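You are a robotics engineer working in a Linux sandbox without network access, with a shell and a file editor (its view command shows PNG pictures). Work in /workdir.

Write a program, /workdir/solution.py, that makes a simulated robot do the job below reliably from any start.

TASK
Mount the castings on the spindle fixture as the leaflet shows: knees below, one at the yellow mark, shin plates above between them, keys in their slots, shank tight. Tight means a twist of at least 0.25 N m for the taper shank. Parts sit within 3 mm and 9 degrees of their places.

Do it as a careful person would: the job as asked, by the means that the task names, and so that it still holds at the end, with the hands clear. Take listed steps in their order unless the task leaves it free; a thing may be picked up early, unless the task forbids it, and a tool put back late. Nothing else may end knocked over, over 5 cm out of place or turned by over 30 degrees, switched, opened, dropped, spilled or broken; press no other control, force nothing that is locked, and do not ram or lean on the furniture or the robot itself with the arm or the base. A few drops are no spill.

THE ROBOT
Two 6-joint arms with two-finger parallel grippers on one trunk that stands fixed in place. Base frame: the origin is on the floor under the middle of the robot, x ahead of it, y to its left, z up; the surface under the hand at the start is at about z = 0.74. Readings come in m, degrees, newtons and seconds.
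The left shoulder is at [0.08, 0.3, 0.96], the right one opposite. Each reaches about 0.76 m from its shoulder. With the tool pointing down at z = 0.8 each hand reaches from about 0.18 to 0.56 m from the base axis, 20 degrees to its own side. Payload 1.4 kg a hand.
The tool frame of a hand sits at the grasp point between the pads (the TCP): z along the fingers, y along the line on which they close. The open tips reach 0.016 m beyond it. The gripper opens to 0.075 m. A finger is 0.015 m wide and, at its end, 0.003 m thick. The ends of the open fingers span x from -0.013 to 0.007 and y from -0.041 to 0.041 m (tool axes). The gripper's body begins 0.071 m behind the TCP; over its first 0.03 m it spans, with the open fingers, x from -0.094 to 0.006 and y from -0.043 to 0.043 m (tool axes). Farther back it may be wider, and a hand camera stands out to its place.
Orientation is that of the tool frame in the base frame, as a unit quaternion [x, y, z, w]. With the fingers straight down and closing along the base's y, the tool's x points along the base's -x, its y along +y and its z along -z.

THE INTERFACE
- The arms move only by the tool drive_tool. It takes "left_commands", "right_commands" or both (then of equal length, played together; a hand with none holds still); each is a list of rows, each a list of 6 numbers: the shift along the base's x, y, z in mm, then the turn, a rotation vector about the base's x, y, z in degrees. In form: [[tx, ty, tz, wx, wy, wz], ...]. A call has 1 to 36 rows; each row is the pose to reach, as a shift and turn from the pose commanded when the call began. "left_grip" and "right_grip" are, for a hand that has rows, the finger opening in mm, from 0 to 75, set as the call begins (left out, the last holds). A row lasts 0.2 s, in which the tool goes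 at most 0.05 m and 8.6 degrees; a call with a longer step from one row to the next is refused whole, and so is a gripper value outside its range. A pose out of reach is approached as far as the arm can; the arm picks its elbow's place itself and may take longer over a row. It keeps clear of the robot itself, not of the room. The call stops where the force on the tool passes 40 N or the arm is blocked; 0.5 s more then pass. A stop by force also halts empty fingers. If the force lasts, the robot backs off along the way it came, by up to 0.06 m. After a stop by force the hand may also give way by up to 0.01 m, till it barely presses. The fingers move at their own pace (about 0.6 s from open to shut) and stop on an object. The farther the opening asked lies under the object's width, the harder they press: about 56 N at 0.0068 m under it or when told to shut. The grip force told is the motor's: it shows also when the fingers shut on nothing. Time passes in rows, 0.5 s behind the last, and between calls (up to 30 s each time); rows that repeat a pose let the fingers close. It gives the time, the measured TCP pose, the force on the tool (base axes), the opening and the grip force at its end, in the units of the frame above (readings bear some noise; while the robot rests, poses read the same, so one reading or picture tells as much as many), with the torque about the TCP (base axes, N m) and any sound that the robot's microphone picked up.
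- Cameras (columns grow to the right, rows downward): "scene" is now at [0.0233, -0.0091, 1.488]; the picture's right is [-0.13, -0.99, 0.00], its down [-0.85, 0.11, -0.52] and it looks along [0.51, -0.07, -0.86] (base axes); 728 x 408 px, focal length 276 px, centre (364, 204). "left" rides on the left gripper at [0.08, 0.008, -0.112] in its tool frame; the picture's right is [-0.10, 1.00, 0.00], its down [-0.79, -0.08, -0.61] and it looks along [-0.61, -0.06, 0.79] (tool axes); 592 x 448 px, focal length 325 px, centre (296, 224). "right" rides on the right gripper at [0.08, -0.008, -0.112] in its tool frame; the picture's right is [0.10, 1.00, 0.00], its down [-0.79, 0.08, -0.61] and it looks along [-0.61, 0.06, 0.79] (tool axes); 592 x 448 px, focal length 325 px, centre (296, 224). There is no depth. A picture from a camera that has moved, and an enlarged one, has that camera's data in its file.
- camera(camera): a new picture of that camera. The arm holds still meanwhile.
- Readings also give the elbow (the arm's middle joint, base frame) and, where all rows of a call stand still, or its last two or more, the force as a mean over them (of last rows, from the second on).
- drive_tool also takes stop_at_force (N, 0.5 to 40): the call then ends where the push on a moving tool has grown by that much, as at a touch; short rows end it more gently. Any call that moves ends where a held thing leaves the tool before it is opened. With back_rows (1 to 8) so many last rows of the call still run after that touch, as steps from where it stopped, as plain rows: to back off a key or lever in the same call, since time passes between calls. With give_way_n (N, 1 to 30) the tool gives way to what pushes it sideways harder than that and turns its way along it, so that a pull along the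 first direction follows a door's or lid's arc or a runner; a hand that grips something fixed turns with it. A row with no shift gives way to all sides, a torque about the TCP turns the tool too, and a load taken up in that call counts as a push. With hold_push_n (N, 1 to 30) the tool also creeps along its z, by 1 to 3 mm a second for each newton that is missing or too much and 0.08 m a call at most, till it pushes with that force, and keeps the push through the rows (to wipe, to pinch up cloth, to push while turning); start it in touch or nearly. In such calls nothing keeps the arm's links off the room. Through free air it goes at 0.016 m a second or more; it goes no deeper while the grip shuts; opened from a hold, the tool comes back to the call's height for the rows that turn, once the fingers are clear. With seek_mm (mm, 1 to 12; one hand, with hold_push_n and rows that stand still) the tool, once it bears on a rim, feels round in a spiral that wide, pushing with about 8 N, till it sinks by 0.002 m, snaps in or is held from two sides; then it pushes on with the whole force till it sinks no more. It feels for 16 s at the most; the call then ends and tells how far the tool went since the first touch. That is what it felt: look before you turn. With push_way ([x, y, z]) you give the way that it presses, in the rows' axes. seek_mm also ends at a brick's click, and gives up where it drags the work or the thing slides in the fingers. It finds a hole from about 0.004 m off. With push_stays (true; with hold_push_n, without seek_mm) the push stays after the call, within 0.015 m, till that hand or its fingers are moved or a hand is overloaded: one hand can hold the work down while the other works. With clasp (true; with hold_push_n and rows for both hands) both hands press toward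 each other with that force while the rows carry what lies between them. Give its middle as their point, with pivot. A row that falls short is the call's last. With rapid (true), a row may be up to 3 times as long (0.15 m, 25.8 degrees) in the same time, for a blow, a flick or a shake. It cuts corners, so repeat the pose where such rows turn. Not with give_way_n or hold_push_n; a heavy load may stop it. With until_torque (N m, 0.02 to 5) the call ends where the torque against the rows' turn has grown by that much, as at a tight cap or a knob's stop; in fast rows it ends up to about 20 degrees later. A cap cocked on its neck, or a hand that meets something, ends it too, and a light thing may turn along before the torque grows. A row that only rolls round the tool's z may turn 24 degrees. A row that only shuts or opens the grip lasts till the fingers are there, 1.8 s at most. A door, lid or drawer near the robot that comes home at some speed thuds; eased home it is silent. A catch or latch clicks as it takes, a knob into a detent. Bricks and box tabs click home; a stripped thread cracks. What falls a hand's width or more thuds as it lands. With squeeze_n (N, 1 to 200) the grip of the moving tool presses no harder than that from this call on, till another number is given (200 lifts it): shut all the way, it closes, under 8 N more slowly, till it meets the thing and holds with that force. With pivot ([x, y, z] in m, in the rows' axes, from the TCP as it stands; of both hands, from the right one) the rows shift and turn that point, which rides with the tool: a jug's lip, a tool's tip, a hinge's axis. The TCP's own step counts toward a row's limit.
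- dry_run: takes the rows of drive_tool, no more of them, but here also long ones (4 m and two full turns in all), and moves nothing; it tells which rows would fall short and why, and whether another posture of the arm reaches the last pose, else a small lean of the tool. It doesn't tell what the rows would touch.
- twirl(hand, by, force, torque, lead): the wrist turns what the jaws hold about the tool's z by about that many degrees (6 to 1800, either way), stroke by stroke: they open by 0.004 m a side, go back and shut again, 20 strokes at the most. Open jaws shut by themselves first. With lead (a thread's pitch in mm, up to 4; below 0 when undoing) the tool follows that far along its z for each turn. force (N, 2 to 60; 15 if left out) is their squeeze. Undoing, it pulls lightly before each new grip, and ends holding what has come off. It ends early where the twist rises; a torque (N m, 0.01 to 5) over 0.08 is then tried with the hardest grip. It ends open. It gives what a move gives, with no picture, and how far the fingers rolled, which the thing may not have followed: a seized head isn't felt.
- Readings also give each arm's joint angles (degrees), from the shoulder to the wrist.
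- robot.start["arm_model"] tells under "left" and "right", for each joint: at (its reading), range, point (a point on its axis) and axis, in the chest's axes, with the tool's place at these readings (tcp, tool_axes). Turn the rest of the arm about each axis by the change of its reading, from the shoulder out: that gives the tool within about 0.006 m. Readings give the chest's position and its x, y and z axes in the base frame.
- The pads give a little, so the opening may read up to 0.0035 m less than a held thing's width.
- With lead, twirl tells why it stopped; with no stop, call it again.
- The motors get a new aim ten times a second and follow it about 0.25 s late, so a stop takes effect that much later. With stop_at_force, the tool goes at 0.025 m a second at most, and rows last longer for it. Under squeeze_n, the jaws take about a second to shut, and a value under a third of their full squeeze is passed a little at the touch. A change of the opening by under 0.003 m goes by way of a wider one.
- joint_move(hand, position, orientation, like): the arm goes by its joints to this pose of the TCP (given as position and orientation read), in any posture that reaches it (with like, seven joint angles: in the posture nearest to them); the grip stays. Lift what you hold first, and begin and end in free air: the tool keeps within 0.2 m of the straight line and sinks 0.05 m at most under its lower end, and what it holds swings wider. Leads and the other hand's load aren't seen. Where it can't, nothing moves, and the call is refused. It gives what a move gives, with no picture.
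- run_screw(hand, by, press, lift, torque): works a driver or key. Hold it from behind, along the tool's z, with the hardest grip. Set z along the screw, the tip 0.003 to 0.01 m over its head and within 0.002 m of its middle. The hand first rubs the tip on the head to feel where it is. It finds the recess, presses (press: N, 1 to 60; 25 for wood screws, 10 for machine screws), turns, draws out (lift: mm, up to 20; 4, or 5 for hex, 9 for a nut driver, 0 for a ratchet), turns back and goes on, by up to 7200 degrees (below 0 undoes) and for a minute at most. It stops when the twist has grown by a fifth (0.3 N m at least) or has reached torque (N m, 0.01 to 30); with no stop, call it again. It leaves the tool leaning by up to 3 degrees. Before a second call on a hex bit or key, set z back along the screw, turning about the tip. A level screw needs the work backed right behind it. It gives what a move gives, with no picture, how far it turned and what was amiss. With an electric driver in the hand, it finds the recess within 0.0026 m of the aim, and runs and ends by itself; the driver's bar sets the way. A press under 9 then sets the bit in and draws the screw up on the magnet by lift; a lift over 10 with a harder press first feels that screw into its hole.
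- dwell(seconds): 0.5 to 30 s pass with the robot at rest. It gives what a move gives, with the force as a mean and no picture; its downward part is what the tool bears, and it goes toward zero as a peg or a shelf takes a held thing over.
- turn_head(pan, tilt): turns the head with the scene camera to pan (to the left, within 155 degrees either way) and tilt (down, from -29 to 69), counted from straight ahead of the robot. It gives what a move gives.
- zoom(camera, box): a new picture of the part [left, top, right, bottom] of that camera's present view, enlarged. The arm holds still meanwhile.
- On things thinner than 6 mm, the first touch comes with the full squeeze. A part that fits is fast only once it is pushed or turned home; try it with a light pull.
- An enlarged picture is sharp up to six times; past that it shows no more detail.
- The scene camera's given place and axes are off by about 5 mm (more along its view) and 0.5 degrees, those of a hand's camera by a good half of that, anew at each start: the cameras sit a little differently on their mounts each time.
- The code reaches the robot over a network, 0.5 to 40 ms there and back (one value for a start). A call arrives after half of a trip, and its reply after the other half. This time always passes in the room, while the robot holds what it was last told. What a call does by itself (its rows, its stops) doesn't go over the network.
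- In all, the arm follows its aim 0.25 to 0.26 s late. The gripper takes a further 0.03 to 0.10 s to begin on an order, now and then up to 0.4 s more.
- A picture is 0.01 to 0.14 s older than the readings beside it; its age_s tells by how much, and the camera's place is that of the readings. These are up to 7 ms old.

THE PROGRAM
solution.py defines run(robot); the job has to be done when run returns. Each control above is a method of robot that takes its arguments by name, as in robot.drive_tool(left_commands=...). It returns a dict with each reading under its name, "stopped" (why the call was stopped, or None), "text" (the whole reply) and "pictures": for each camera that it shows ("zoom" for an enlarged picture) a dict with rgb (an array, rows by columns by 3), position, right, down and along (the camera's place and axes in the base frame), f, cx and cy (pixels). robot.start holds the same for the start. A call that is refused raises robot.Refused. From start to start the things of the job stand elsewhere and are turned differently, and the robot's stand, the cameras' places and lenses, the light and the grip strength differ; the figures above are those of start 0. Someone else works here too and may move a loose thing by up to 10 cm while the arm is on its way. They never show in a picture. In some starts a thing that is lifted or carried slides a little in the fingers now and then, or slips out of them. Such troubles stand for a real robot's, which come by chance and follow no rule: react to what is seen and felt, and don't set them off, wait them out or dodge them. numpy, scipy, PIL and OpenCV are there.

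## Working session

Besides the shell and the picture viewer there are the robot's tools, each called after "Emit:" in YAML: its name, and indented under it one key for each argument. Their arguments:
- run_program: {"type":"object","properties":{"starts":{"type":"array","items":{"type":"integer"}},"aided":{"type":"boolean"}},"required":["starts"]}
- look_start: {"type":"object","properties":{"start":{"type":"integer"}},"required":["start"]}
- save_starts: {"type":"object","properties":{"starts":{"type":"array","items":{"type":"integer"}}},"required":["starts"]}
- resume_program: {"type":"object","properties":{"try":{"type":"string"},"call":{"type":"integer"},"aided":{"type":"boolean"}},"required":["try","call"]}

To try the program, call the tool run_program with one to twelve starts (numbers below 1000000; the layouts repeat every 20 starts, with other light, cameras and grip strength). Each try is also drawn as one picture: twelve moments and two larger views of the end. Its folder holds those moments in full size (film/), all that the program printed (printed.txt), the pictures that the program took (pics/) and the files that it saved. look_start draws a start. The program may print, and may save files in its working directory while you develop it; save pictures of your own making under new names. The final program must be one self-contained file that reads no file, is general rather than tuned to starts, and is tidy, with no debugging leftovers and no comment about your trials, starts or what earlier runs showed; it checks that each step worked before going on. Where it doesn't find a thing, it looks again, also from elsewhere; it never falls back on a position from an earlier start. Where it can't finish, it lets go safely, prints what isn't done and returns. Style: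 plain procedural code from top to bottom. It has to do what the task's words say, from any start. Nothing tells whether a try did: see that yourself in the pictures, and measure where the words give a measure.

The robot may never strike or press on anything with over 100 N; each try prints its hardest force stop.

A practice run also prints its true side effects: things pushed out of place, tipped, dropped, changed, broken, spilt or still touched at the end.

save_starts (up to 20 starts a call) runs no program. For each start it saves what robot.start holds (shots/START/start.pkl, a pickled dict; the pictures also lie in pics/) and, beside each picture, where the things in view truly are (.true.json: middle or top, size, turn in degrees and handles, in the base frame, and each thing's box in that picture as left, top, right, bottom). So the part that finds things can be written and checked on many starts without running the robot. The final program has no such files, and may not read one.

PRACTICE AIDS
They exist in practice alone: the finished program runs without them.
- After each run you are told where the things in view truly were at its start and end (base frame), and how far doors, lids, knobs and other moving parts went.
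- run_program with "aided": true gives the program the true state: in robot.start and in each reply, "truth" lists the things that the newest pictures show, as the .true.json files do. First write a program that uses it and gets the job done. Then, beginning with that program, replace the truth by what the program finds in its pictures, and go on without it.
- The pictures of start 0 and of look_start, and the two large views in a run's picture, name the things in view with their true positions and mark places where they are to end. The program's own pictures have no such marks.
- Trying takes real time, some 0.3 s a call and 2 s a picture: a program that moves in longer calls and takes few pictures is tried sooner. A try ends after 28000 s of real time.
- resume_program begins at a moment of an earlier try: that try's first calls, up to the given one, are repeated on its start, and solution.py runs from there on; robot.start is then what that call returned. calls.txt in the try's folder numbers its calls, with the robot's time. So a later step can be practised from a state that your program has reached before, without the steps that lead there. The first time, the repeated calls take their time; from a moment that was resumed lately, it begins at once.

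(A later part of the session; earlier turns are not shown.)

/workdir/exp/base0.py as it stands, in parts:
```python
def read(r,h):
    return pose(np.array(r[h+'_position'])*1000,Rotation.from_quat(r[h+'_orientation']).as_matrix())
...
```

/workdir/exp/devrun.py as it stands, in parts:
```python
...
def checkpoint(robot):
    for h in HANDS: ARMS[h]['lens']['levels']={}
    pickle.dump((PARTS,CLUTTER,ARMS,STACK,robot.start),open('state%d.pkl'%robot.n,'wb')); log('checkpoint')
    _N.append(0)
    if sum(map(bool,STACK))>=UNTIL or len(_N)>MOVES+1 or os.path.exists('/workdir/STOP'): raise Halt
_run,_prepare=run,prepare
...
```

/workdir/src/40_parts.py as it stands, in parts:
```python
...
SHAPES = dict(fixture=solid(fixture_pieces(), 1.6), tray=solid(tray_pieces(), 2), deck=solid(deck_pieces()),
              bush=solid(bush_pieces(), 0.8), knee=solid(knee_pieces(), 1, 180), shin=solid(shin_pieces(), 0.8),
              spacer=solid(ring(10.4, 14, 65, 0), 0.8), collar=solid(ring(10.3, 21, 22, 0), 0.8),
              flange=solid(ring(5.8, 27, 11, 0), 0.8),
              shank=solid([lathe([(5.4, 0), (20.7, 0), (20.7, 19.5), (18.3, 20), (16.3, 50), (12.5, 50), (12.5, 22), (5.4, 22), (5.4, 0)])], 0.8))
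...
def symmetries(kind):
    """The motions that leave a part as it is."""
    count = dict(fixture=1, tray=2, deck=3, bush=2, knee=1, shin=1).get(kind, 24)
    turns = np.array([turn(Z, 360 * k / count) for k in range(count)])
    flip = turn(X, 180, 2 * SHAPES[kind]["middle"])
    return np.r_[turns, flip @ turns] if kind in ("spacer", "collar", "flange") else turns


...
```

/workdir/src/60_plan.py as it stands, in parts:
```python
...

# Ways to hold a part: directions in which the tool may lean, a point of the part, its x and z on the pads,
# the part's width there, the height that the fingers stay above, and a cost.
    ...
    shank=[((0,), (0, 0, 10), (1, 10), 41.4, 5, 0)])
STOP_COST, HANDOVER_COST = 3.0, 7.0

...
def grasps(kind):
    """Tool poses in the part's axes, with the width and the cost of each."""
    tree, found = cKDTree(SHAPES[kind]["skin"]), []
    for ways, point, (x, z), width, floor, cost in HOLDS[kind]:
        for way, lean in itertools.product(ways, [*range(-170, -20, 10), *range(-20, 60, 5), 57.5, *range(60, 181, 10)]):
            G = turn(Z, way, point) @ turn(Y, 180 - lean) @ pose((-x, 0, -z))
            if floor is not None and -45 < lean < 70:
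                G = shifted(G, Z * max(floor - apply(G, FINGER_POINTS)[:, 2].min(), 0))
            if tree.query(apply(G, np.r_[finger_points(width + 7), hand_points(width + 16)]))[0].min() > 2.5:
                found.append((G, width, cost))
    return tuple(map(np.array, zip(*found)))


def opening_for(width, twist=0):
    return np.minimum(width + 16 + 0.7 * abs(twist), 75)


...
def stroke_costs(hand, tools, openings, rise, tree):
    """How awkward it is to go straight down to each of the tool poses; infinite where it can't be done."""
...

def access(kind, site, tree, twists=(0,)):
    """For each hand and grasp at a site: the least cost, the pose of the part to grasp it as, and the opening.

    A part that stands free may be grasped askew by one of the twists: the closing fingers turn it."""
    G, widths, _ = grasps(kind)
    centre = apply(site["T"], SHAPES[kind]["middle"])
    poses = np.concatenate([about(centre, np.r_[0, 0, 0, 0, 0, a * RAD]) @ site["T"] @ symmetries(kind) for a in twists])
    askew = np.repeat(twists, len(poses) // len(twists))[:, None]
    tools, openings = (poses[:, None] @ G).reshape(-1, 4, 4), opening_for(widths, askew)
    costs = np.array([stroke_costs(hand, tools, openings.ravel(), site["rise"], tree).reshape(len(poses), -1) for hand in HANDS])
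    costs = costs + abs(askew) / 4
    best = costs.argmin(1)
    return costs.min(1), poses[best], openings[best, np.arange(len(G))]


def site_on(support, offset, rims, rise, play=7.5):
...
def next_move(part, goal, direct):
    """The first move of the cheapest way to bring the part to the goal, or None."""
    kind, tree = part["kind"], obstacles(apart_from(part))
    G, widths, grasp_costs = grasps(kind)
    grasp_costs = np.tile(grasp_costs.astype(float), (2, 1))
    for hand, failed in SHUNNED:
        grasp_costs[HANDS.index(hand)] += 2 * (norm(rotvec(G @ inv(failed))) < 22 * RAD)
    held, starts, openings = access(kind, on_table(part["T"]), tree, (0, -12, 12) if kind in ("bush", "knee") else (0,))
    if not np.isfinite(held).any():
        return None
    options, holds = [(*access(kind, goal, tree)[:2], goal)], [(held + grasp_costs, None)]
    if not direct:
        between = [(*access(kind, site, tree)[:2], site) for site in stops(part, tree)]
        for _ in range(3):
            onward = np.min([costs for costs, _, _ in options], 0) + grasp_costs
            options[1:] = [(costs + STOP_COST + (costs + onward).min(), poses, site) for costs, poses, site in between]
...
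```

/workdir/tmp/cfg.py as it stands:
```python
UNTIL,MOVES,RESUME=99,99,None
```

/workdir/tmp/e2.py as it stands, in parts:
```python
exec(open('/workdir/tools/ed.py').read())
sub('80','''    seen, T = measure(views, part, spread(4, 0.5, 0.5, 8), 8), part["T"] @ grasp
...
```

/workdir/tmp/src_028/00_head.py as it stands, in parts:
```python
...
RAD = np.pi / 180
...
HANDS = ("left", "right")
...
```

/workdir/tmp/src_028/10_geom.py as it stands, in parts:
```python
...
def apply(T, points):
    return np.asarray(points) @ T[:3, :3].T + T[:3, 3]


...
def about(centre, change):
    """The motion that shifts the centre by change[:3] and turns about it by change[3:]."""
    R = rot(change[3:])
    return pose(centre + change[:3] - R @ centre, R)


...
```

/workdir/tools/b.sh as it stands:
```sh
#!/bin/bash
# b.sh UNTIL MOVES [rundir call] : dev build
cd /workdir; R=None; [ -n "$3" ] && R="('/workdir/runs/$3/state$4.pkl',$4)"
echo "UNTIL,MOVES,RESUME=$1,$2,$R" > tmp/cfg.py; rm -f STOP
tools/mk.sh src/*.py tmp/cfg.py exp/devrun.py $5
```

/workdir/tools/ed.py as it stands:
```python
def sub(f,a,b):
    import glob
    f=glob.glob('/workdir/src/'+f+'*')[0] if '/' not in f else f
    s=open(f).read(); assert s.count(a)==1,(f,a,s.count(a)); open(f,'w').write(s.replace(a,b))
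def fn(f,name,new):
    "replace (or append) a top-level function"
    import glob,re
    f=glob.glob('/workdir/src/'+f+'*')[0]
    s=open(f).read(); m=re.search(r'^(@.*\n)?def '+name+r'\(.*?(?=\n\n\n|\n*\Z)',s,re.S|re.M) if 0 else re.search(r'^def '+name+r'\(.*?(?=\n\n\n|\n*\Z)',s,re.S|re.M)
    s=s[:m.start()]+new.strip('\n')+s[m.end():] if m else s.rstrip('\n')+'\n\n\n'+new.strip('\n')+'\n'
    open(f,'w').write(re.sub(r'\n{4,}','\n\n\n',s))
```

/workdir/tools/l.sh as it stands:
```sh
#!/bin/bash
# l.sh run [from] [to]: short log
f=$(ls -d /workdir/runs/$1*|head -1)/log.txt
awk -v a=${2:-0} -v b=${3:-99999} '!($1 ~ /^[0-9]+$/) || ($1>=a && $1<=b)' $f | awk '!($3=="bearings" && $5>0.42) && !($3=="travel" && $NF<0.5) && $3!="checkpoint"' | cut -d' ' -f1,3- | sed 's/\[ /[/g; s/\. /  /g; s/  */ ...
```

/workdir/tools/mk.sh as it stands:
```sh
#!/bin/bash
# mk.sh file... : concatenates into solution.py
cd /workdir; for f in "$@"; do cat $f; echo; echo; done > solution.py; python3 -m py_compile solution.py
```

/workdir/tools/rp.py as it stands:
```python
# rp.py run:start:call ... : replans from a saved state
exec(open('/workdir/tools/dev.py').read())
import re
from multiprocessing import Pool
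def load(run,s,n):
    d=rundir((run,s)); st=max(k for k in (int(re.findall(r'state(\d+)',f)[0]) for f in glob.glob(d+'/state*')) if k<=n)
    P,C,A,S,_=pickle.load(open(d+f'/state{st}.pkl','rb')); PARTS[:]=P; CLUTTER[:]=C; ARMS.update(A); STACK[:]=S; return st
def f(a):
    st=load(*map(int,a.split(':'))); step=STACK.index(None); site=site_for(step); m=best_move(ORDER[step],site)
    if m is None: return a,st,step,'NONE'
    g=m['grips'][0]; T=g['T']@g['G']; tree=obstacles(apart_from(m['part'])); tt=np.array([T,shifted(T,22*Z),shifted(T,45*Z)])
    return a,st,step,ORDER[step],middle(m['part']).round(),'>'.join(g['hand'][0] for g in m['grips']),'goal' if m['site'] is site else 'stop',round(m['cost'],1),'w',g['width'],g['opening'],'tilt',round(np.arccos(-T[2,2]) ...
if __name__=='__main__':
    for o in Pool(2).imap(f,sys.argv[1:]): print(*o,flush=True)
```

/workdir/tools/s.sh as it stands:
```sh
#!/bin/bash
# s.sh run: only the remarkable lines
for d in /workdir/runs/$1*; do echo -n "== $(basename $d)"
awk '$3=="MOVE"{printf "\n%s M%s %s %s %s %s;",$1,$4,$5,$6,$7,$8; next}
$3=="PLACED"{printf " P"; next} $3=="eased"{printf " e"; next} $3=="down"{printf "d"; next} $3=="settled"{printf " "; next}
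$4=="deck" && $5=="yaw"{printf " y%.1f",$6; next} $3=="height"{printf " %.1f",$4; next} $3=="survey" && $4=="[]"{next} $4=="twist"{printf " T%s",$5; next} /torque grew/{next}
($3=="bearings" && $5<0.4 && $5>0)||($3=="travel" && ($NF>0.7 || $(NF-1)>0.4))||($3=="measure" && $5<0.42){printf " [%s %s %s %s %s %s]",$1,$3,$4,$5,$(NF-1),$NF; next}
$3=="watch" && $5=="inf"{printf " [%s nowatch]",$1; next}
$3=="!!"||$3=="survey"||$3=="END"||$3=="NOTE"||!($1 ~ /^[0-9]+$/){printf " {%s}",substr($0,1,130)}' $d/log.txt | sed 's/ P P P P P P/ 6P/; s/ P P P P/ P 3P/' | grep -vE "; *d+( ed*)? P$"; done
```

View /workdir/tmp/a.png

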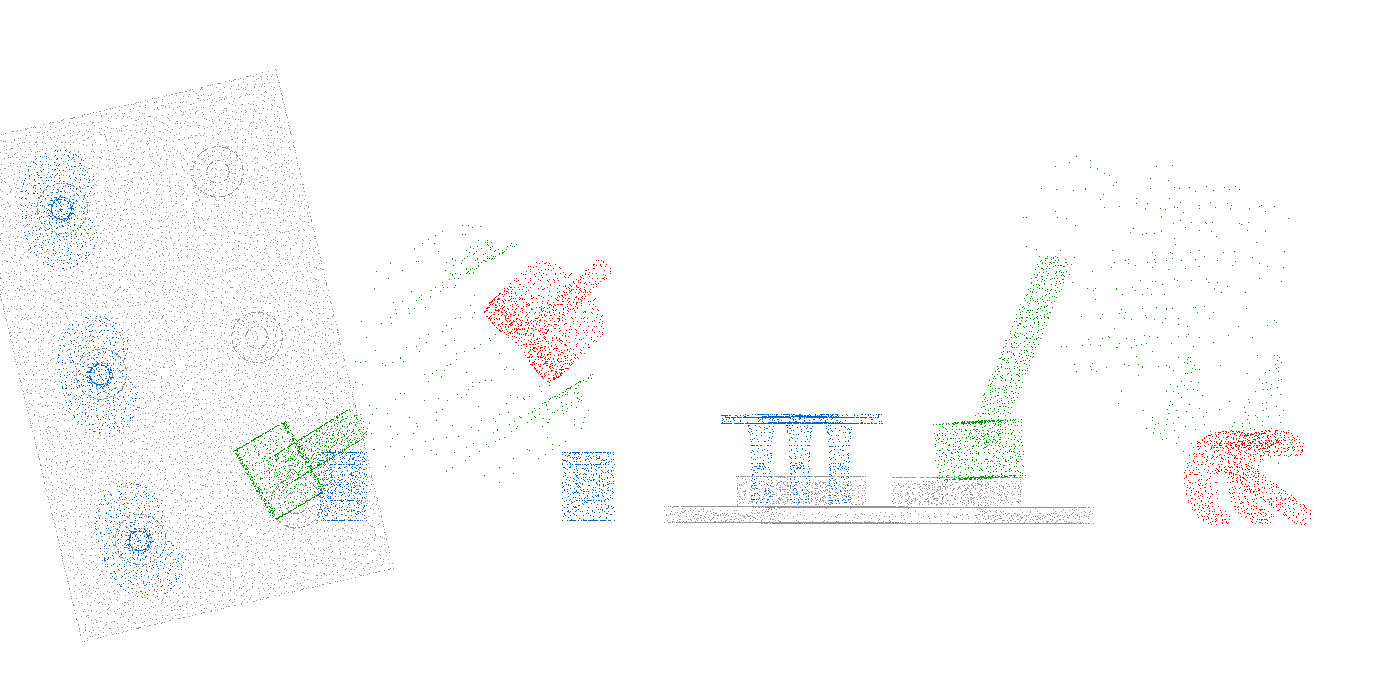

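```bash
cd /workdir && python3 - <<'E'
exec(open('/workdir/tools/ed.py').read())
s=open('src/60_plan.py').read()
a,b=s.index('# Ways to hold a part'),s.index('STOP_COST, HANDOVER_COST')
s=s[:a]+'''# Ways to hold a part: directions in which the tool may lean, a point of the part, its x and z on the pads, the part's width there,
# the height that the fingers stay above, a cost, and by how many degrees the closing fingers can turn the part into the hold.
STEM_HOLD = (range(0, 360, 45), (0, 0, 8), (0, 9), 10, None, 1, 12)
HOLDS = dict(
    deck=[((0, 180), (33, 0, 6), (0, 11), 17.8, 1.5, 0, 0), ((0, 180), (67, 0, 7), (0, 10), 33, 1.5, 1.5, 0)],
    bush=[((0,), (0, 0, 26), (-1, 7), 24, 17.5, 0, 12), ((90,), (0, 0, 26), (-1, 7), 19, 17.5, 0, 12),
          ((0,), (0, 0, 30), (0, 12), 24, 24, 4, 12), ((90,), (0, 0, 30), (0, 12), 19, 24, 4, 12),
          ((38, 142), (0, 0, 26), (-1, 7), 30.6, 17.5, 5, 0), ((38, 142), (0, 0, 30), (0, 10), 30.6, 23, 8, 0),
          ((0,), (0, 0, 25), (0, 17), 24, None, 3, 12), ((90,), (0, 0, 25), (0, 17), 19, None, 3, 12),
          ((0,), (0, 0, 8), (0, 11), 24, None, 2, 12), ((90,), (0, 0, 8), (0, 11), 19, None, 2, 12)],
    knee=[((0, 180), (0, 0, 44), (-3, 13), 50.6, None, 0, 34), ((0, 180), (0, 0, 42), (-3, 21), 50.6, None, 3, 24),
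          ((0, 180), (0, 0, 42), (10, 16), 50.6, None, 4, 34), ((90, 270), (0, 0, 42), (-8, -10), 48, None, 1, 24), STEM_HOLD],
    shin=[((0, 180), (1.5, 0, 42), (-3, 4), 59, None, 0, 0), ((90, 270), (-1, 0, 42), (-9, -12), 36.8, None, 0, 0), STEM_HOLD],
    spacer=[((0,), (0, 0, 50), (-2, 4), 28, None, 0, 0), ((0,), (0, 0, 45), (0, 9), 28, None, 1, 0)],
    collar=[((0,), (0, 0, 11), (0, 9), 42, 4, 0, 0)],
    flange=[((0,), (0, 0, 4), (3, 13), 54, 1.5, 0, 0)],
    shank=[((0,), (0, 0, 10), (1, 10), 41.4, 5, 0, 0)])
'''+s[b:]
open('src/60_plan.py','w').write(s)
sub('60','with the width and the cost of each','with the width, the cost and the greatest twist of each')
sub('60','width, floor, cost in HOLDS','width, floor, cost, twist in HOLDS')
sub('60','found.append((G, width, cost))','found.append((G, width, cost, twist))')
fn('60','access','''
def access(kind, site, tree, twists=(0,)):
    """For each hand and grasp at a site: the least cost, the pose of the part to grasp it as, and the opening.

    A part that stands free may be grasped askew by one of the twists: the closing fingers turn it."""
    G, widths, _, most = grasps(kind)
    centre = apply(site["T"], SHAPES[kind]["middle"])
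    poses = np.concatenate([about(centre, np.r_[0, 0, 0, 0, 0, a * RAD]) @ site["T"] @ symmetries(kind) for a in twists])
    askew = abs(np.repeat(twists, len(poses) // len(twists))[:, None])
    tools, openings, allowed = poses[:, None] @ G, opening_for(widths, askew), askew <= most
    costs = np.tile(np.where(allowed, askew / 4, np.inf), (2, 1, 1))
    costs[:, allowed] += [stroke_costs(hand, tools[allowed], openings[allowed], site["rise"], tree) for hand in HANDS]
    best = costs.argmin(1)
    return costs.min(1), poses[best], openings[best, np.arange(len(G))]
''')
sub('60','0.7 * abs(twist)','0.7 * twist')
sub('60','''    G, widths, _ = grasps(kind)
    poses = [pose''','''    G, widths, *_ = grasps(kind)
    poses = [pose''')
sub('60','G, widths, grasp_costs = grasps(kind)','G, widths, grasp_costs, _ = grasps(kind)')
sub('60','''(0, -12, 12) if kind in ("bush", "knee") else (0,))''','''(0, -12, 12, -24, 24, -34, 34)[:5 if direct else 7])''')
E
timeout 570 python3 tools/rp.py 26:55:280 28:75:268 26:42:255 26:42:478 26:56:229 26:56:389 28:68:342 2>&1 | cut -c1-400 | head -20
```

```text
26:55:280 280 6 knee [762. 338. 762.] l stop 21.5 w 50.6 75.0 tilt 56 leeway [9.1 9.2 8.8] gaps [[20.0, 20.0, 20.0], [5.2, 16.7, 20.0]]
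28:75:268 268 6 knee [761. 327. 757.] l stop 20.6 w 50.6 75.0 tilt 52 leeway [3.6 3.3 2.2] gaps [[20.0, 20.0, 20.0], [10.1, 20.0, 20.0]]
26:42:255 255 6 knee [602. 200. 771.] l stop 14.4 w 50.6 66.6 tilt 48 leeway [32.9 32.5 31.8] gaps [[9.1, 20.0, 20.0], [20.0, 20.0, 20.0]]
26:42:478 478 11 bush [764. 172. 757.] l stop 18.4 w 19.0 43.4 tilt 55 leeway [1.9 1.9 1.2] gaps [[20.0, 20.0, 20.0], [5.7, 16.2, 20.0]]
26:56:229 229 6 knee [601.  69. 767.] l stop 9.5 w 50.6 75.0 tilt 34 leeway [5.2 4.6 3.5] gaps [[10.3, 20.0, 20.0], [20.0, 20.0, 20.0]]
26:56:389 389 11 bush [739. 159. 757.] l stop 12.7 w 24.0 48.4 tilt 50 leeway [3.4 3.  1.8] gaps [[20.0, 20.0, 20.0], [15.5, 20.0, 20.0]]
28:68:342 342 11 bush [616.  86. 757.] l goal 6.4 w 30.6 46.6 tilt 45 leeway [14.5 14.  13.1] gaps [[7.9, 16.1, 20.0], [20.0, 20.0, 20.0]]
```

```bash
cd /workdir && tools/b.sh 99 99 "" "" && python3 -c "import solution" && rm -rf tmp/src_032 && cp -r src tmp/src_032
```

```text
(no output)
```

Emit:
run_program:
  starts: [69,70,71,88,93,95,82,89]
  aided: true

```text
start 69: the program ran to its end; ended at 683 s after 323 calls; force stops 0; side effects: none; picture: runs/032_start69/film.png
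truly, at the start (base frame, m): star deck middle [0.484, -0.276, 0.752], turned 0.0 degrees; socket bush middle [0.394, 0.114, 0.757], turned 167.0 degrees; small knee casting middle [0.649, 0.261, 0.781], turned -104.0 degrees; socket bush middle [0.481, 0.286, 0.757], turned -150.0 degrees; small knee casting middle [0.641, 0.176, 0.781], turned -96.0 degrees; socket bush middle [0.349, 0.065, 0.757], turned 68.0 degrees; small knee casting middle [0.634, 0.091, 0.781], turned -88.0 degrees; star deck middle [0.494, -0.52, 0.752], turned 55.0 degrees; socket bush middle [0.35, 0.263, 0.757], turned -11.0 degrees; small shin plate middle [0.572, 0.291, 0.77], turned 65.0 degrees; socket bush middle [0.48, 0.17, 0.757], turned -88.0 degrees; small shin plate middle [0.561, 0.182, 0.77], turned -96.0 degrees; socket bush middle [0.45, 0.216, 0.757], turned -33.0 degrees; small shin plate middle [0.554, 0.098, 0.77], turned -88.0 degrees; spacer tube middle [0.605, -0.006, 0.772], turned 169.0 degrees; collar middle [0.339, -0.254, 0.751], turned -103.0 degrees
truly, at the end (base frame, m): star deck middle [0.484, -0.276, 0.752], turned 0.0 degrees; socket bush middle [0.53, 0.01, 0.791], turned 152.0 degrees; small knee casting middle [0.535, -0.108, 0.819], turned 32.0 degrees; socket bush middle [0.481, 0.286, 0.757], turned -150.0 degrees; small knee casting middle [0.59, 0.138, 0.771], turned -145.0 degrees; socket bush middle [0.534, -0.107, 0.791], turned 32.0 degrees; small knee casting middle [0.531, 0.011, 0.819], turned 153.0 degrees; star deck middle [0.505, -0.061, 0.783], turned 32.0 degrees; socket bush middle [0.35, 0.263, 0.757], turned -11.0 degrees; small shin plate middle [0.572, 0.291, 0.77], turned 65.0 degrees; socket bush middle [0.48, 0.17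, 0.757], turned -88.0 degrees; small shin plate middle [0.561, 0.183, 0.77], turned -110.0 degrees; socket bush middle [0.43, -0.053, 0.792], turned -88.0 degrees; small shin plate middle [0.553, 0.097, 0.77], turned -83.0 degrees; spacer tube middle [0.605, -0.006, 0.772], turned 169.0 degrees; collar middle [0.339, -0.254, 0.751], turned -103.0 degrees
Not mounted: knee, spacer, deck, bush, bush, bush, shin, shin, shin, collar, flange, shank
Not done: the shank isn't tight.
stack 6

start 70: the program ran to its end; ended at 1318 s after 750 calls; force stops 0; side effects: none; picture: runs/032_start70/film.png
truly, at the start (base frame, m): star deck middle [0.475, -0.261, 0.752], turned -123.0 degrees; socket bush middle [0.336, -0.024, 0.757], turned 10.0 degrees; small knee casting middle [0.615, 0.235, 0.781], turned -104.0 degrees; socket bush middle [0.383, 0.265, 0.757], turned -61.0 degrees; small knee casting middle [0.608, 0.15, 0.781], turned -96.0 degrees; socket bush middle [0.648, -0.015, 0.757], turned 65.0 degrees; small knee casting middle [0.601, 0.065, 0.781], turned -88.0 degrees; star deck middle [0.486, -0.491, 0.752], turned 70.0 degrees; socket bush middle [0.431, 0.374, 0.757], turned -130.0 degrees; small shin plate middle [0.535, 0.241, 0.77], turned -104.0 degrees; socket bush middle [0.409, 0.143, 0.757], turned 178.0 degrees; small shin plate middle [0.528, 0.156, 0.77], turned -96.0 degrees; socket bush middle [0.386, -0.04, 0.757], turned -35.0 degrees; small shin plate middle [0.521, 0.071, 0.77], turned -88.0 degrees; spacer tube middle [0.299, -0.2, 0.772], turned -88.0 degrees; collar middle [0.31, -0.356, 0.751], turned -126.0 degrees
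truly, at the end (base frame, m): star deck middle [0.505, -0.088, 0.782], turned 149.0 degrees; socket bush middle [0.566, -0.1, 0.881], turned -90.0 degrees; small knee casting middle [0.534, -0.041, 0.819], turned 150.0 degrees; socket bush middle [0.464, -0.041, 0.881], turned -150.0 degrees; small knee casting middle [0.429, -0.098, 0.819], turned -92.0 degrees; socket bush middle [0.531, -0.159, 0.791], turned 29.0 degrees; small knee casting middle [0.532, -0.16, 0.819], turned 28.0 degrees; star deck middle [0.491, -0.088, 0.872], turned -150.0 degrees; socket bush middle [0.464, -0.159, 0.881], turned 150.0 degrees; small shin plate middle [0.568, -0.1, 0.898], turned 91.0 degrees; socket bush middle [0.43, -0.098, 0.791], turned 89.0 degrees; small shin plate middle [0.464, -0.04, 0.898], turned -152.0 degrees; socket bush middle [0.533, -0.042, 0.791], turned -31.0 degrees; small shin plate middle [0.464, -0.16, 0.898], turned -32.0 degrees; spacer tube middle [0.498, -0.1, 0.827], turned -68.0 degrees; collar middle [0.498, -0.1, 0.896], turned -48.0 degrees
stack 18

start 71: the program ran to its end; ended at 1330 s after 783 calls; force stops 0; side effects: none; picture: runs/032_start71/film.png
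truly, at the start (base frame, m): star deck middle [0.607, -0.239, 0.752], turned 156.0 degrees; socket bush middle [0.463, 0.152, 0.757], turned -133.0 degrees; small knee casting middle [0.657, 0.318, 0.781], turned -103.0 degrees; socket bush middle [0.549, 0.44, 0.757], turned 109.0 degrees; small knee casting middle [0.651, 0.233, 0.781], turned -95.0 degrees; socket bush middle [0.521, 0.056, 0.757], turned 1.0 degrees; small knee casting middle [0.646, 0.148, 0.781], turned -87.0 degrees; star deck middle [0.541, -0.481, 0.752], turned 26.0 degrees; socket bush middle [0.409, 0.121, 0.757], turned -50.0 degrees; small shin plate middle [0.576, 0.323, 0.77], turned -103.0 degrees; socket bush middle [0.352, 0.343, 0.757], turned -75.0 degrees; small shin plate middle [0.571, 0.238, 0.77], turned -95.0 degrees; socket bush middle [0.36, 0.044, 0.757], turned 37.0 degrees; small shin plate middle [0.547, 0.137, 0.77], turned 32.0 degrees; spacer tube middle [0.439, -0.118, 0.772], turned 121.0 degrees; collar middle [0.373, -0.349, 0.751], turned 109.0 degrees
truly, at the end (base frame, m): star deck middle [0.555, -0.038, 0.782], turned 150.0 degrees; socket bush middle [0.515, -0.109, 0.881], turned 151.0 degrees; small knee casting middle [0.584, 0.01, 0.819], turned 149.0 degrees; socket bush middle [0.48, -0.049, 0.791], turned 90.0 degrees; small knee casting middle [0.583, -0.11, 0.819], turned 30.0 degrees; socket bush middle [0.582, -0.109, 0.791], turned 30.0 degrees; small knee casting middle [0.479, -0.049, 0.819], turned -91.0 degrees; star deck middle [0.561, -0.05, 0.872], turned 91.0 degrees; socket bush middle [0.583, 0.009, 0.791], turned -30.0 degrees; small shin plate middle [0.514, 0.009, 0.898], turned -149.0 degrees; socket bush middle [0.514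, 0.009, 0.881], turned -149.0 degrees; small shin plate middle [0.514, -0.111, 0.898], turned -30.0 degrees; socket bush middle [0.616, -0.049, 0.881], turned -89.0 degrees; small shin plate middle [0.618, -0.048, 0.898], turned 91.0 degrees; spacer tube middle [0.549, -0.05, 0.827], turned 125.0 degrees; collar middle [0.548, -0.051, 0.896], turned 152.0 degrees
stack 18

start 88: the program ran to its end; ended at 4325 s after 2009 calls; force stops 0; side effects: none; picture: runs/032_start88/film.png
truly, at the start (base frame, m): star deck middle [0.551, -0.25, 0.752], turned -101.0 degrees; socket bush middle [0.354, 0.388, 0.757], turned 38.0 degrees; small knee casting middle [0.564, 0.357, 0.781], turned -109.0 degrees; socket bush middle [0.371, 0.034, 0.757], turned 34.0 degrees; small knee casting middle [0.549, 0.273, 0.781], turned -101.0 degrees; socket bush middle [0.638, -0.015, 0.757], turned -110.0 degrees; small knee casting middle [0.534, 0.189, 0.781], turned -93.0 degrees; star deck middle [0.416, -0.455, 0.752], turned 174.0 degrees; socket bush middle [0.428, 0.497, 0.757], turned -18.0 degrees; small shin plate middle [0.465, 0.361, 0.77], turned 158.0 degrees; socket bush middle [0.307, 0.085, 0.757], turned 121.0 degrees; small shin plate middle [0.47, 0.287, 0.77], turned -101.0 degrees; socket bush middle [0.615, 0.081, 0.757], turned -121.0 degrees; small shin plate middle [0.455, 0.203, 0.77], turned -93.0 degrees; spacer tube middle [0.585, -0.1, 0.772], turned 176.0 degrees; collar middle [0.378, -0.11, 0.751], turned 155.0 degrees
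truly, at the end (base frame, m): star deck middle [0.485, 0.0, 0.782], turned -90.0 degrees; socket bush middle [0.464, 0.059, 0.881], turned 30.0 degrees; small knee casting middle [0.534, 0.06, 0.819], turned 151.0 degrees; small knee casting middle [0.428, 0.001, 0.819], turned -89.0 degrees; socket bush middle [0.464, -0.059, 0.881], turned 150.0 degrees; small knee casting middle [0.532, -0.061, 0.819], turned 29.0 degrees; star deck middle [0.491, 0.012, 0.872], turned -150.0 degrees; socket bush middle [0.566, 0.0, 0.881], turned -90.0 degrees; small shin plate middle [0.567, 0.0, 0.898], turned 90.0 degrees; small shin plate middle [0.463, 0.059, 0.898], turned -150.0 degrees; socket bush middle [0.532, -0.059, 0.791], turned -150.0 degrees; small shin plate middle [0.343, -0.196, 0.751], turned -12.0 degrees; spacer tube middle [0.497, -0.001, 0.827], turned 143.0 degrees; collar middle [0.378, -0.11, 0.751], turned 155.0 degrees; rack flange middle [0.328, -0.264, 0.745], turned -142.0 degrees; taper shank middle [0.416, -0.274, 0.765], turned 35.0 degrees
Not mounted: shin, collar, flange, shank
Not done: the shank isn't tight.
stack 14

start 93: the program ran to its end; ended at 1341 s after 786 calls; force stops 0; side effects: none; picture: runs/032_start93/film.png
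truly, at the start (base frame, m): star deck middle [0.513, -0.16, 0.752], turned -109.0 degrees; socket bush middle [0.316, 0.141, 0.757], turned 10.0 degrees; small knee casting middle [0.583, 0.328, 0.78], turned 12.0 degrees; socket bush middle [0.402, 0.146, 0.757], turned 51.0 degrees; small knee casting middle [0.62, 0.273, 0.781], turned -76.0 degrees; socket bush middle [0.354, 0.026, 0.757], turned 0.0 degrees; small knee casting middle [0.614, 0.188, 0.781], turned -87.0 degrees; star deck middle [0.583, -0.485, 0.752], turned 70.0 degrees; socket bush middle [0.315, 0.202, 0.757], turned -117.0 degrees; small shin plate middle [0.547, 0.364, 0.77], turned -103.0 degrees; socket bush middle [0.539, 0.504, 0.757], turned -63.0 degrees; small shin plate middle [0.54, 0.279, 0.77], turned -95.0 degrees; socket bush middle [0.322, 0.403, 0.757], turned -123.0 degrees; small shin plate middle [0.534, 0.194, 0.77], turned -87.0 degrees; spacer tube middle [0.629, 0.027, 0.772], turned 49.0 degrees; collar middle [0.403, -0.344, 0.751], turned 9.0 degrees
truly, at the end (base frame, m): star deck middle [0.485, 0.0, 0.782], turned -90.0 degrees; socket bush middle [0.464, -0.059, 0.881], turned -31.0 degrees; small knee casting middle [0.429, -0.001, 0.819], turned -90.0 degrees; socket bush middle [0.565, 0.0, 0.881], turned 90.0 degrees; small knee casting middle [0.533, -0.06, 0.819], turned 31.0 degrees; socket bush middle [0.464, 0.058, 0.881], turned 30.0 degrees; small knee casting middle [0.533, 0.06, 0.819], turned 151.0 degrees; star deck middle [0.511, 0.0, 0.872], turned 90.0 degrees; socket bush middle [0.532, -0.059, 0.791], turned -150.0 degrees; small shin plate middle [0.566, 0.0, 0.898], turned 91.0 degrees; socket bush middle [0.43, -0.001, 0.791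], turned -90.0 degrees; small shin plate middle [0.463, 0.059, 0.898], turned -151.0 degrees; socket bush middle [0.532, 0.059, 0.791], turned 150.0 degrees; small shin plate middle [0.464, -0.06, 0.898], turned -30.0 degrees; spacer tube middle [0.498, 0.001, 0.827], turned 10.0 degrees; collar middle [0.499, 0.0, 0.896], turned 54.0 degrees
stack 18

start 95: the program ran to its end; ended at 1536 s after 837 calls; force stops 0; side effects: none; picture: runs/032_start95/film.png
truly, at the start (base frame, m): star deck middle [0.557, -0.183, 0.752], turned -143.0 degrees; socket bush middle [0.368, 0.171, 0.757], turned -1.0 degrees; small knee casting middle [0.594, 0.39, 0.781], turned -86.0 degrees; socket bush middle [0.327, 0.053, 0.757], turned 49.0 degrees; small knee casting middle [0.613, 0.307, 0.781], turned -78.0 degrees; socket bush middle [0.546, 0.127, 0.757], turned 93.0 degrees; small knee casting middle [0.765, 0.322, 0.759], turned 132.0 degrees; star deck middle [0.492, -0.466, 0.752], turned 42.0 degrees; socket bush middle [0.307, 0.208, 0.757], turned -76.0 degrees; small shin plate middle [0.516, 0.372, 0.77], turned -86.0 degrees; socket bush middle [0.431, 0.385, 0.757], turned 70.0 degrees; small shin plate middle [0.535, 0.289, 0.77], turned -78.0 degrees; socket bush middle [0.333, 0.258, 0.757], turned 6.0 degrees; small shin plate middle [0.554, 0.206, 0.77], turned -70.0 degrees; spacer tube middle [0.404, -0.132, 0.772], turned -113.0 degrees; collar middle [0.35, -0.066, 0.751], turned 76.0 degrees
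truly, at the end (base frame, m): star deck middle [0.505, 0.012, 0.782], turned 149.0 degrees; socket bush middle [0.533, 0.059, 0.791], turned -31.0 degrees; small knee casting middle [0.532, -0.061, 0.819], turned 30.0 degrees; socket bush middle [0.463, -0.059, 0.881], turned -31.0 degrees; small knee casting middle [0.533, 0.06, 0.819], turned 149.0 degrees; socket bush middle [0.531, -0.06, 0.791], turned 29.0 degrees; small knee casting middle [0.429, 0.0, 0.819], turned -90.0 degrees; star deck middle [0.511, 0.0, 0.872], turned 89.0 degrees; socket bush middle [0.464, 0.06, 0.881], turned -151.0 degrees; small shin plate middle [0.568, 0.0, 0.898], turned 89.0 degrees; socket bush middle [0.566, 0.0, 0.881], turned 89.0 degrees; small shin plate middle [0.463, 0.061, 0.898], turned -150.0 degrees; socket bush middle [0.43, 0.001, 0.791], turned -91.0 degrees; small shin plate middle [0.463, -0.06, 0.898], turned -29.0 degrees; spacer tube middle [0.499, 0.0, 0.827], turned -96.0 degrees; collar middle [0.497, 0.0, 0.896], turned 90.0 degrees
stack 18

start 82: the program ran to its end; ended at 1530 s after 855 calls; force stops 0; side effects: none; picture: runs/032_start82/film.png
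truly, at the start (base frame, m): star deck middle [0.547, -0.297, 0.752], turned -31.0 degrees; socket bush middle [0.471, 0.176, 0.757], turned -132.0 degrees; small knee casting middle [0.637, 0.265, 0.781], turned -99.0 degrees; socket bush middle [0.364, -0.012, 0.757], turned 127.0 degrees; small knee casting middle [0.599, 0.193, 0.77], turned -69.0 degrees; socket bush middle [0.383, -0.22, 0.757], turned 99.0 degrees; small knee casting middle [0.637, 0.095, 0.781], turned -83.0 degrees; star deck middle [0.555, -0.504, 0.752], turned 3.0 degrees; socket bush middle [0.391, 0.198, 0.757], turned 155.0 degrees; small shin plate middle [0.557, 0.265, 0.77], turned -99.0 degrees; socket bush middle [0.759, 0.165, 0.757], turned -177.0 degrees; small shin plate middle [0.556, 0.179, 0.77], turned -80.0 degrees; socket bush middle [0.406, 0.255, 0.757], turned 101.0 degrees; small shin plate middle [0.557, 0.095, 0.77], turned -83.0 degrees; spacer tube middle [0.376, -0.118, 0.772], turned -50.0 degrees; rack flange middle [0.387, -0.394, 0.745], turned -29.0 degrees
truly, at the end (base frame, m): star deck middle [0.535, -0.099, 0.782], turned -92.0 degrees; socket bush middle [0.58, -0.16, 0.791], turned -152.0 degrees; small knee casting middle [0.582, -0.161, 0.819], turned 28.0 degrees; small knee casting middle [0.479, -0.097, 0.819], turned -93.0 degrees; socket bush middle [0.48, -0.097, 0.791], turned 88.0 degrees; small knee casting middle [0.584, -0.04, 0.819], turned 148.0 degrees; star deck middle [0.561, -0.1, 0.872], turned 88.0 degrees; socket bush middle [0.616, -0.102, 0.881], turned 88.0 degrees; small shin plate middle [0.618, -0.102, 0.898], turned 88.0 degrees; socket bush middle [0.516, -0.041, 0.881], turned -152.0 degrees; small shin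 plate middle [0.515, -0.04, 0.898], turned -152.0 degrees; socket bush middle [0.513, -0.158, 0.881], turned 148.0 degrees; small shin plate middle [0.513, -0.159, 0.898], turned -33.0 degrees; spacer tube middle [0.548, -0.099, 0.827], turned -42.0 degrees; collar middle [0.548, -0.1, 0.896], turned 9.0 degrees; rack flange middle [0.549, -0.1, 0.912], turned 17.0 degrees
stack 18

start 89: the program ran to its end; ended at 1264 s after 747 calls; force stops 0; side effects: none; picture: runs/032_start89/film.png
truly, at the start (base frame, m): star deck middle [0.484, -0.276, 0.752], turned 0.0 degrees; socket bush middle [0.394, 0.114, 0.757], turned 167.0 degrees; small knee casting middle [0.649, 0.261, 0.781], turned -104.0 degrees; socket bush middle [0.481, 0.286, 0.757], turned -150.0 degrees; small knee casting middle [0.641, 0.176, 0.781], turned -96.0 degrees; socket bush middle [0.349, 0.065, 0.757], turned 68.0 degrees; small knee casting middle [0.634, 0.091, 0.781], turned -88.0 degrees; star deck middle [0.494, -0.52, 0.752], turned 55.0 degrees; socket bush middle [0.35, 0.263, 0.757], turned -11.0 degrees; small shin plate middle [0.572, 0.291, 0.77], turned 65.0 degrees; socket bush middle [0.48, 0.17, 0.757], turned -88.0 degrees; small shin plate middle [0.561, 0.182, 0.77], turned -96.0 degrees; socket bush middle [0.45, 0.216, 0.757], turned -33.0 degrees; small shin plate middle [0.554, 0.098, 0.77], turned -88.0 degrees; spacer tube middle [0.605, -0.006, 0.772], turned 169.0 degrees; collar middle [0.339, -0.254, 0.751], turned -103.0 degrees
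truly, at the end (base frame, m): star deck middle [0.504, -0.062, 0.782], turned 29.0 degrees; socket bush middle [0.534, 0.008, 0.791], turned 149.0 degrees; small knee casting middle [0.429, -0.048, 0.819], turned -90.0 degrees; socket bush middle [0.464, -0.109, 0.881], turned 150.0 degrees; small knee casting middle [0.534, 0.009, 0.819], turned 150.0 degrees; socket bush middle [0.531, -0.11, 0.791], turned 29.0 degrees; small knee casting middle [0.532, -0.111, 0.819], turned 29.0 degrees; star deck middle [0.491, -0.039, 0.872], turned -150.0 degrees; socket bush middle [0.566, -0.05, 0.881], turned -90.0 degrees; small shin plate middle [0.568, -0.05, 0.898], turned 90.0 degrees; socket bush middle [0.464, 0.009, 0.881], turned -151.0 degrees; small shin plate middle [0.464, 0.01, 0.898], turned -152.0 degrees; socket bush middle [0.43, -0.048, 0.791], turned -91.0 degrees; small shin plate middle [0.464, -0.111, 0.898], turned -31.0 degrees; spacer tube middle [0.498, -0.05, 0.827], turned 122.0 degrees; collar middle [0.499, -0.05, 0.896], turned -87.0 degrees
stack 18
```

```bash
cd /workdir; tools/s.sh 032_start69 | cut -c1-900 | head -30; tools/s.sh 032_start88 | cut -c1-700 | head -24
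```

```text
== 032_start69
134 M4 knee l stop 4.4; {145 292 !! drive_tool stopped in row 10 (left hand): the held thing left the tool; the commanded pose []} {147 294 NOTE failed} P P P {159 312 survey [('knee', 1)] #23} {168 324 NOTE hunt knee [563.8 138.8 773. ] 0.69 [604.2 136. 772. ] 0.16 #24}
258 M5 knee r goal 1.34; dddd P {281 559 NOTE no move knee} {289 573 survey [('knee', 1)] #46} {298 585 NOTE hunt knee [562.8 139.1 773. ] 0.71 [604.4 135.8 771.8] 0.16 #47} {298 585 NOTE no move knee} {305 609 survey [('knee', 1)] #49} {314 622 NOTE hunt knee [501.9 8.4 773. ] 0.28 [511.8 -23.2 767.5] -0.13 #50} {322 659 NOTE hunt knee [595.5 133.6 783.4] 0.66 [604.1 135.7 771.5] 0.16 #51} {322 659 NOTE no move knee} {323 683 END 6 real 1003.22 cpu 215.36}
== 032_start88
23 M0 deck r goal 1.68; dddd eddddddd ed P
82 M2 bush l stop 6.17; {91 170 NOTE swung [-1.7 15.8 -0.9] 20.0 32.86}dd P
214 M6 knee l goal 0.09; dddd y0.1 P 3P
272 M8 deck r goal 1.7; dddd ed ed ed edd P
311 M9 bush l goal 1.61; [313 measure bush 0.07 -1.6] #48] {313 568 NOTE failed}
342 M10 bush l goal 0.63; ddd P {362 642 NOTE no move bush} {370 654 survey [('bush', 1)] #58} {379 669 NOTE hunt bush [424.1 51.9 757. ] 0.41 [438.6 9.7 761. ] -0.03 #59} {388 685 NOTE hunt bush [652.6 -8.8 756.4] 0.69 [652.4 -9.5 754.8] -1.0 #60}
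388 M11 bush r>l goal 26.13; {396 714 !! drive_tool None []} {399 717 !! drive_tool None []} {404 719 !! drive_tool None []} {407 722 !! drive_tool None []} {412 724 !! drive_tool None []} {415 726 !! drive_tool None []} {418 729 !! drive_tool None []} {421 731 !! drive_tool None []} {424 734 !! drive_tool None []} {427 736 !! drive_tool None []} {429 738 NOTE aside True 99.0} {429 738 NOTE aside False 0.0}d P {438 756 NOTE failed} P 3P P
530 M14 shin l goal 0.36; d ed ed ed e d ed ed e d ed ed ed e d ed ed ed e {590 1053 NOTE aside True 0.0} ddd P {605 1072 NOTE failed}
605 M14 shin l goal 0.84; d ed ed ed e d ed ed ed e d ed ed ed e d ed ed ed e {663 1210 NOTE aside True 0.04} d ed ed ed e d ed ed ed e d ed ed ed e d ed ed ed e {715 1336 NOTE aside False 0.0}dd [724 measure shin 0.13 -5.4] #121] P [734 measure shin 0.11 -2.4] #122] P {734 1367 NOTE failed} 6P {746 1386 survey [('shin', 1)] #129} {755 1401 NOTE hunt shin [344.5 138. 762. ] 0.56 [352.4 149.2 749.9] 0.39 #130}
755 M14 shin l stop 3.26; d ed ed ed e d ed ed ed e d ed ed ed e d ed ed ed e {816 1578 NOTE aside True 0.02} d ed ed ed e d ed ed ed e d ed ed ed e d ed ed ed e {870 1708 NOTE aside False 0.0}dd P {880 1723 NOTE failed}
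880 M14 shin l stop 5.22; [882 measure shin 0.39 1.2] #151] {889 1751 NOTE swung [-5.1 16.1 0.2] 15.16 16.99} d ed ed ed e {904 1786 NOTE swung [-4.8 16.2 0. ] 16.51 17.27} d ed ed ed e {919 1819 NOTE swung [-4.5 16.5 0.2] 14.19 16.09} d ed ed ed e {931 1850 NOTE swung [-5.1 16.3 -0. ] 15.76 17.3} d ed ed ed e {941 1881 NOTE aside True 0.01} d ed ed ed e d ed ed ed e d ed ed ed e d ed ed ed e {995 2010 NOTE aside False 0.0}dd P {1004 2025 NOTE failed}
1004 M14 shin l stop 7.31; d ed ed ed e d ed ed ed e d ed ed ed e d ed ed ed e {1066 2183 NOTE aside True 0.01} d ed ed ed e d ed ed ed e d ed ed ed e d ed ed ed e {1119 2312 NOTE aside False 0.0}d P {1127 2325 NOTE failed}
1142 M14 shin l stop 9.24; d ed ed ed e d ed ed ed e d ed ed ed e d ed ed ed e {1200 2516 NOTE aside True 0.03} d ed ed ed e d ed ed ed e d ed ed ed e d ed ed ed e {1258 2649 NOTE aside False 0.0}dd P {1267 2664 NOTE failed}
1267 M14 shin l>r goal 7.39; d ed ed ed e d ed ed e d ed ed ed e d ed ed ed e {1344 2842 NOTE aside True 0.0} d ed ed e d ed ed ed e dd ed ed e d ed ed ed e {1395 2956 NOTE aside False 0.0}d [1403 measure shin 0.13 -5.7] #230] P [1413 measure shin 0.06 3.6] #231] P {1413 2990 NOTE failed} 6P {1425 3009 survey [('shin', 1)] #238} {1434 3025 NOTE hunt shin [324.1 166.4 762. ] 0.6 [345.1 166. 748.8] 0.29 #239}
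1434 M14 shin l stop 6.96; [1445 measure bush 0.39 0.6] #242] {1446 3075 NOTE aside True 99.0} {1446 3075 NOTE aside False 0.0}dd P {1455 3092 NOTE failed} 6P
1483 M14 shin l goal 2.01; d ed ed ed e d ed ed ed e d ed ed ed e d ed ed ed e {1546 3300 NOTE aside True 0.0} dd ed P {1562 3325 NOTE failed}
1562 M14 shin l goal 2.22; d ed ed ed e d ed ed ed e d ed ed ed e d ed ed ed e {1619 3463 NOTE aside True 0.03} d ed ed ed e d ed ed ed e d ed ed e d ed ed ed e {1675 3588 NOTE aside False 0.0}dd [1684 measure shin 0.18 5.7] #285] P [1694 measure shin 0.09 5.8] #286] P {1694 3618 NOTE failed} 6P {1706 3636 survey [('shin', 1)] #293} {1715 3651 NOTE hunt shin [367. 181.2 762. ] 0.55 [370. 181.1 749.6] 0.28 #294}
1715 M14 shin l stop 3.8; d ed ed ed e d ed ed ed e d ed ed ed e d ed ed ed e {1779 3826 NOTE aside True 0.0} ddd P {1794 3846 NOTE failed}
1794 M14 shin l goal 4.39; d ed ed ed e d ed ed ed e d ed ed ed e d ed ed ed e {1856 3995 NOTE aside True 0.0} d ed P {1871 4019 NOTE failed}
1871 M14 shin l goal 4.13; d ed ed ed e d ed ed ed e d ed ed e d ed ed ed e {1931 4153 NOTE aside True 0.04} d ed ed ed e d ed ed ed e d ed ed ed e d ed ed ed e {1988 4285 NOTE aside False 0.0}d [1997 measure shin 0.23 3.8] #338] P [2008 measure shin 0.06 -8.5] #339] P {2008 4320 NOTE failed} {2009 4325 END 14 real 8145.2 cpu 375.61}
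```

```bash
cd /workdir && sed -i "s|if sum(map(bool,STACK))>=UNTIL or len(_N)>MOVES+1|if robot.n>1150 or sum(map(bool,STACK))>=UNTIL or len(_N)>MOVES+1|" exp/devrun.py; tools/l.sh 032_start88 20 480 | grep -E "MOVE|NOTE|survey" | cut -c1-160 | head -50; tools/l.sh 032_start88 388 470 | grep -v "!!" | head -50; timeout 100 python3 tools/v.py 032_start88 60,48 0 400 | head -3
```

```text
23 MOVE 0 deck r goal 1.68 17.8 [583.9 -239.9 751.9] tilt 45.0
62 survey [] #5
62 MOVE 1 bush l goal 0.66 19.0 [382.4 40.3 756.6] tilt 45.0
82 MOVE 2 bush l stop 6.17 24.0 [628.7 85.9 756.5] tilt 35.0
91 NOTE swung [-1.7 15.8 -0.9] 20.0 32.86
97 MOVE 2 bush r goal 0.14 19.0 [375.7 -3.6 758.1] tilt 55.05
118 MOVE 3 bush l goal 0.35 19.0 [318.3 91.5 756.9] tilt 4.94
146 survey [] #21
146 MOVE 4 knee l goal 2.39 48.0 [577.9 365 781.7] tilt 25.1
168 MOVE 5 knee l stop 5.71 48.0 [546.5 195.9 781.7] tilt 4.5
193 MOVE 5 knee r goal 1.19 48.0 [444.1 3.9 821.9] tilt 60.28
214 MOVE 6 knee l goal 0.09 50.6 [562.5 280 781.3] tilt 30.16
237 NOTE deck yaw 0.14 0
246 MOVE 7 spacer r goal 0.18 28 [596.8 -96.8 772 ] tilt 57.5
272 MOVE 8 deck r goal 1.7 17.8 [423.8 -454.1 751.4] tilt 35.0
311 survey [] #47
311 MOVE 9 bush l goal 1.61 24.0 [367.1 397 757.1] tilt 45.0
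313 NOTE failed
320 survey [] #49
320 MOVE 9 bush l goal 3.36 24.0 [442.6 506.8 756.9] tilt 45.0
342 MOVE 10 bush l goal 0.63 19.0 [388.3 449.7 757.1] tilt 20.11
362 NOTE no move bush
370 survey [('bush', 1)] #58
379 NOTE hunt bush [424.1 51.9 757 ] 0.41 [438.6 9.7 761 ] -0.03 #59
388 NOTE hunt bush [652.6 -8.8 756.4] 0.69 [652.4 -9.5 754.8] -1.0 #60
388 MOVE 11 bush r>l goal 26.13 19.0 [652.5 -9.4 754.6] tilt 39.95
429 NOTE aside True 99.0
429 NOTE aside False 0.0
438 NOTE failed
442 MOVE 11 bush l>r goal 9.49 24.0 [367.8 163.6 759.2] tilt 54.95
388 NOTE hunt bush [652.6 -8.8 756.4] 0.69 [652.4 -9.5 754.8] -1.0 #60
388 measure bush 0.64 [0.1 0.1 -0.2] [2 2.8 -179.9] #61
388 MOVE 11 bush r>l goal 26.13 19.0 [652.5 -9.4 754.6] tilt 39.95
388 travel right [647.7 -16.7 815.6] lack 0.0 0.65
388 travel right [647.7 -16.7 815.6] lack 0.0 0.65
390 measure bush 0.72 [-0.3 -0.4 0.3] [0.4 -0.2 0.4] #62
391 pick off [-0.9 0.6 -1.8]
392 width 18.3 19.0 [-1.3 0.7 -2.2]
393 lifted bush [0.4 0.5 1.2] [0.8 -0.2 1.1 0 -0.4 -0 ]
403 measure bush 0.68 [-0.5 -4.6 0.1] [0.8 1.1 -1.5] #63
403 measure bush 0.58 [-0.1 -0.1 -0 ] [-0 0 0.1] #64
411 measure bush 0.72 [0 -0 0.] [0.1 0 -0.1] #65
411 measure bush 0.59 [-0.1 -0.1 -0 ] [-0 0 0.] #66
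426 pick off [6.2 96.6 -9.2]
429 NOTE aside True 99.0
429 NOTE aside False 0.0
433 measure bush 0.58 [-0.4 -1.5 0.8] [-3 1.4 -0.4] #67
433 off [-0.6 -0.9 9.8 -3.8 1.4 -0.4] [0.5 1 2.2 0.2 -0.1 -0.1]
434 down 1.78 [-2.4 2.1 1.1 -0.1 -0 0.3]
438 measure bush 0.67 [-2.6 3.6 0.4] [1.2 -2.2 1.9] #68
438 PLACED bush [-3.3 3.3 0.5] [1.2 -2.2 1.9]
438 NOTE failed
438 watch left 3.14 10.67
439 watch right 2.93 23.31
442 measure bush 0.71 [0.8 0.4 0 ] [-0.4 0.1 0.3] #69
442 PLACED bush [0.8 0.2 0 ] [-0.4 0.1 0.3]
442 measure bush 0.66 [-0.6 -0.7 0.1] [-0.2 -0.4 -1.1] #70
442 PLACED bush [-0.5 -0.8 0.1] [-0.2 -0.4 -1.1]
442 measure knee 0.61 [-1.1 -0.6 0.2] [-0.9 -2.6 0.4] #71
442 PLACED knee [0.4 -1.1 0.2] [-0.9 -2.6 0.4]
442 measure knee 0.55 [0.7 -1.5 0.4] [2.4 0.4 0.9] #72
442 PLACED knee [0.4 -0.2 0.4] [2.4 0.4 0.9]
442 measure knee 0.62 [1.5 1.1 0.7] [-3.1 2 1.8] #73
442 PLACED knee [0.4 -0.8 0.8] [-3.1 2 1.8]
442 MOVE 11 bush l>r goal 9.49 24.0 [367.8 163.6 759.2] tilt 54.95
444 measure bush 0.78 [-0.3 1.3 -0.2] [2.2 -2 -2.8] #74
446 pick off [-0.8 -0.1 -1 ]
447 width 23.7 24.0 [-0.7 -0 -1.3]
448 lifted bush [0.4 0.7 0.3] [0.6 -0.1 1 -0.3 0.2 0.1]
454 measure bush 0.86 [3.3 -1 1.6] [1.4 1.1 1.7] #75
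454 measure bush 0.74 [-0 0 0.] [0.2 0.1 0.3] #76
457 measure bush 0.8 [-0.9 0.5 -0.4] [-0.4 -0.1 -0.2] #77
457 measure bush 0.69 [-0 0 -0.] [0.2 0.2 0.3] #78
458 pick off [0.4 -0.1 -1.3]
459 width 18.7 19.0 [0.7 -0.1 -1.4]
465 watch left 4.91 12.33
470 measure deck 0.66 [-0.1 0 0.1] [-0.3 -0.3 -0.1] #79
470 measure bush 0.55 [0.2 0.5 -4.1] [-2.1 -4.7 -0.2] #80
470 off [-0.2 1.1 17.4 -2.3 -4.9 -0.4] [0 0.6 1.2 -0.3 -0.1 -0.6]
```

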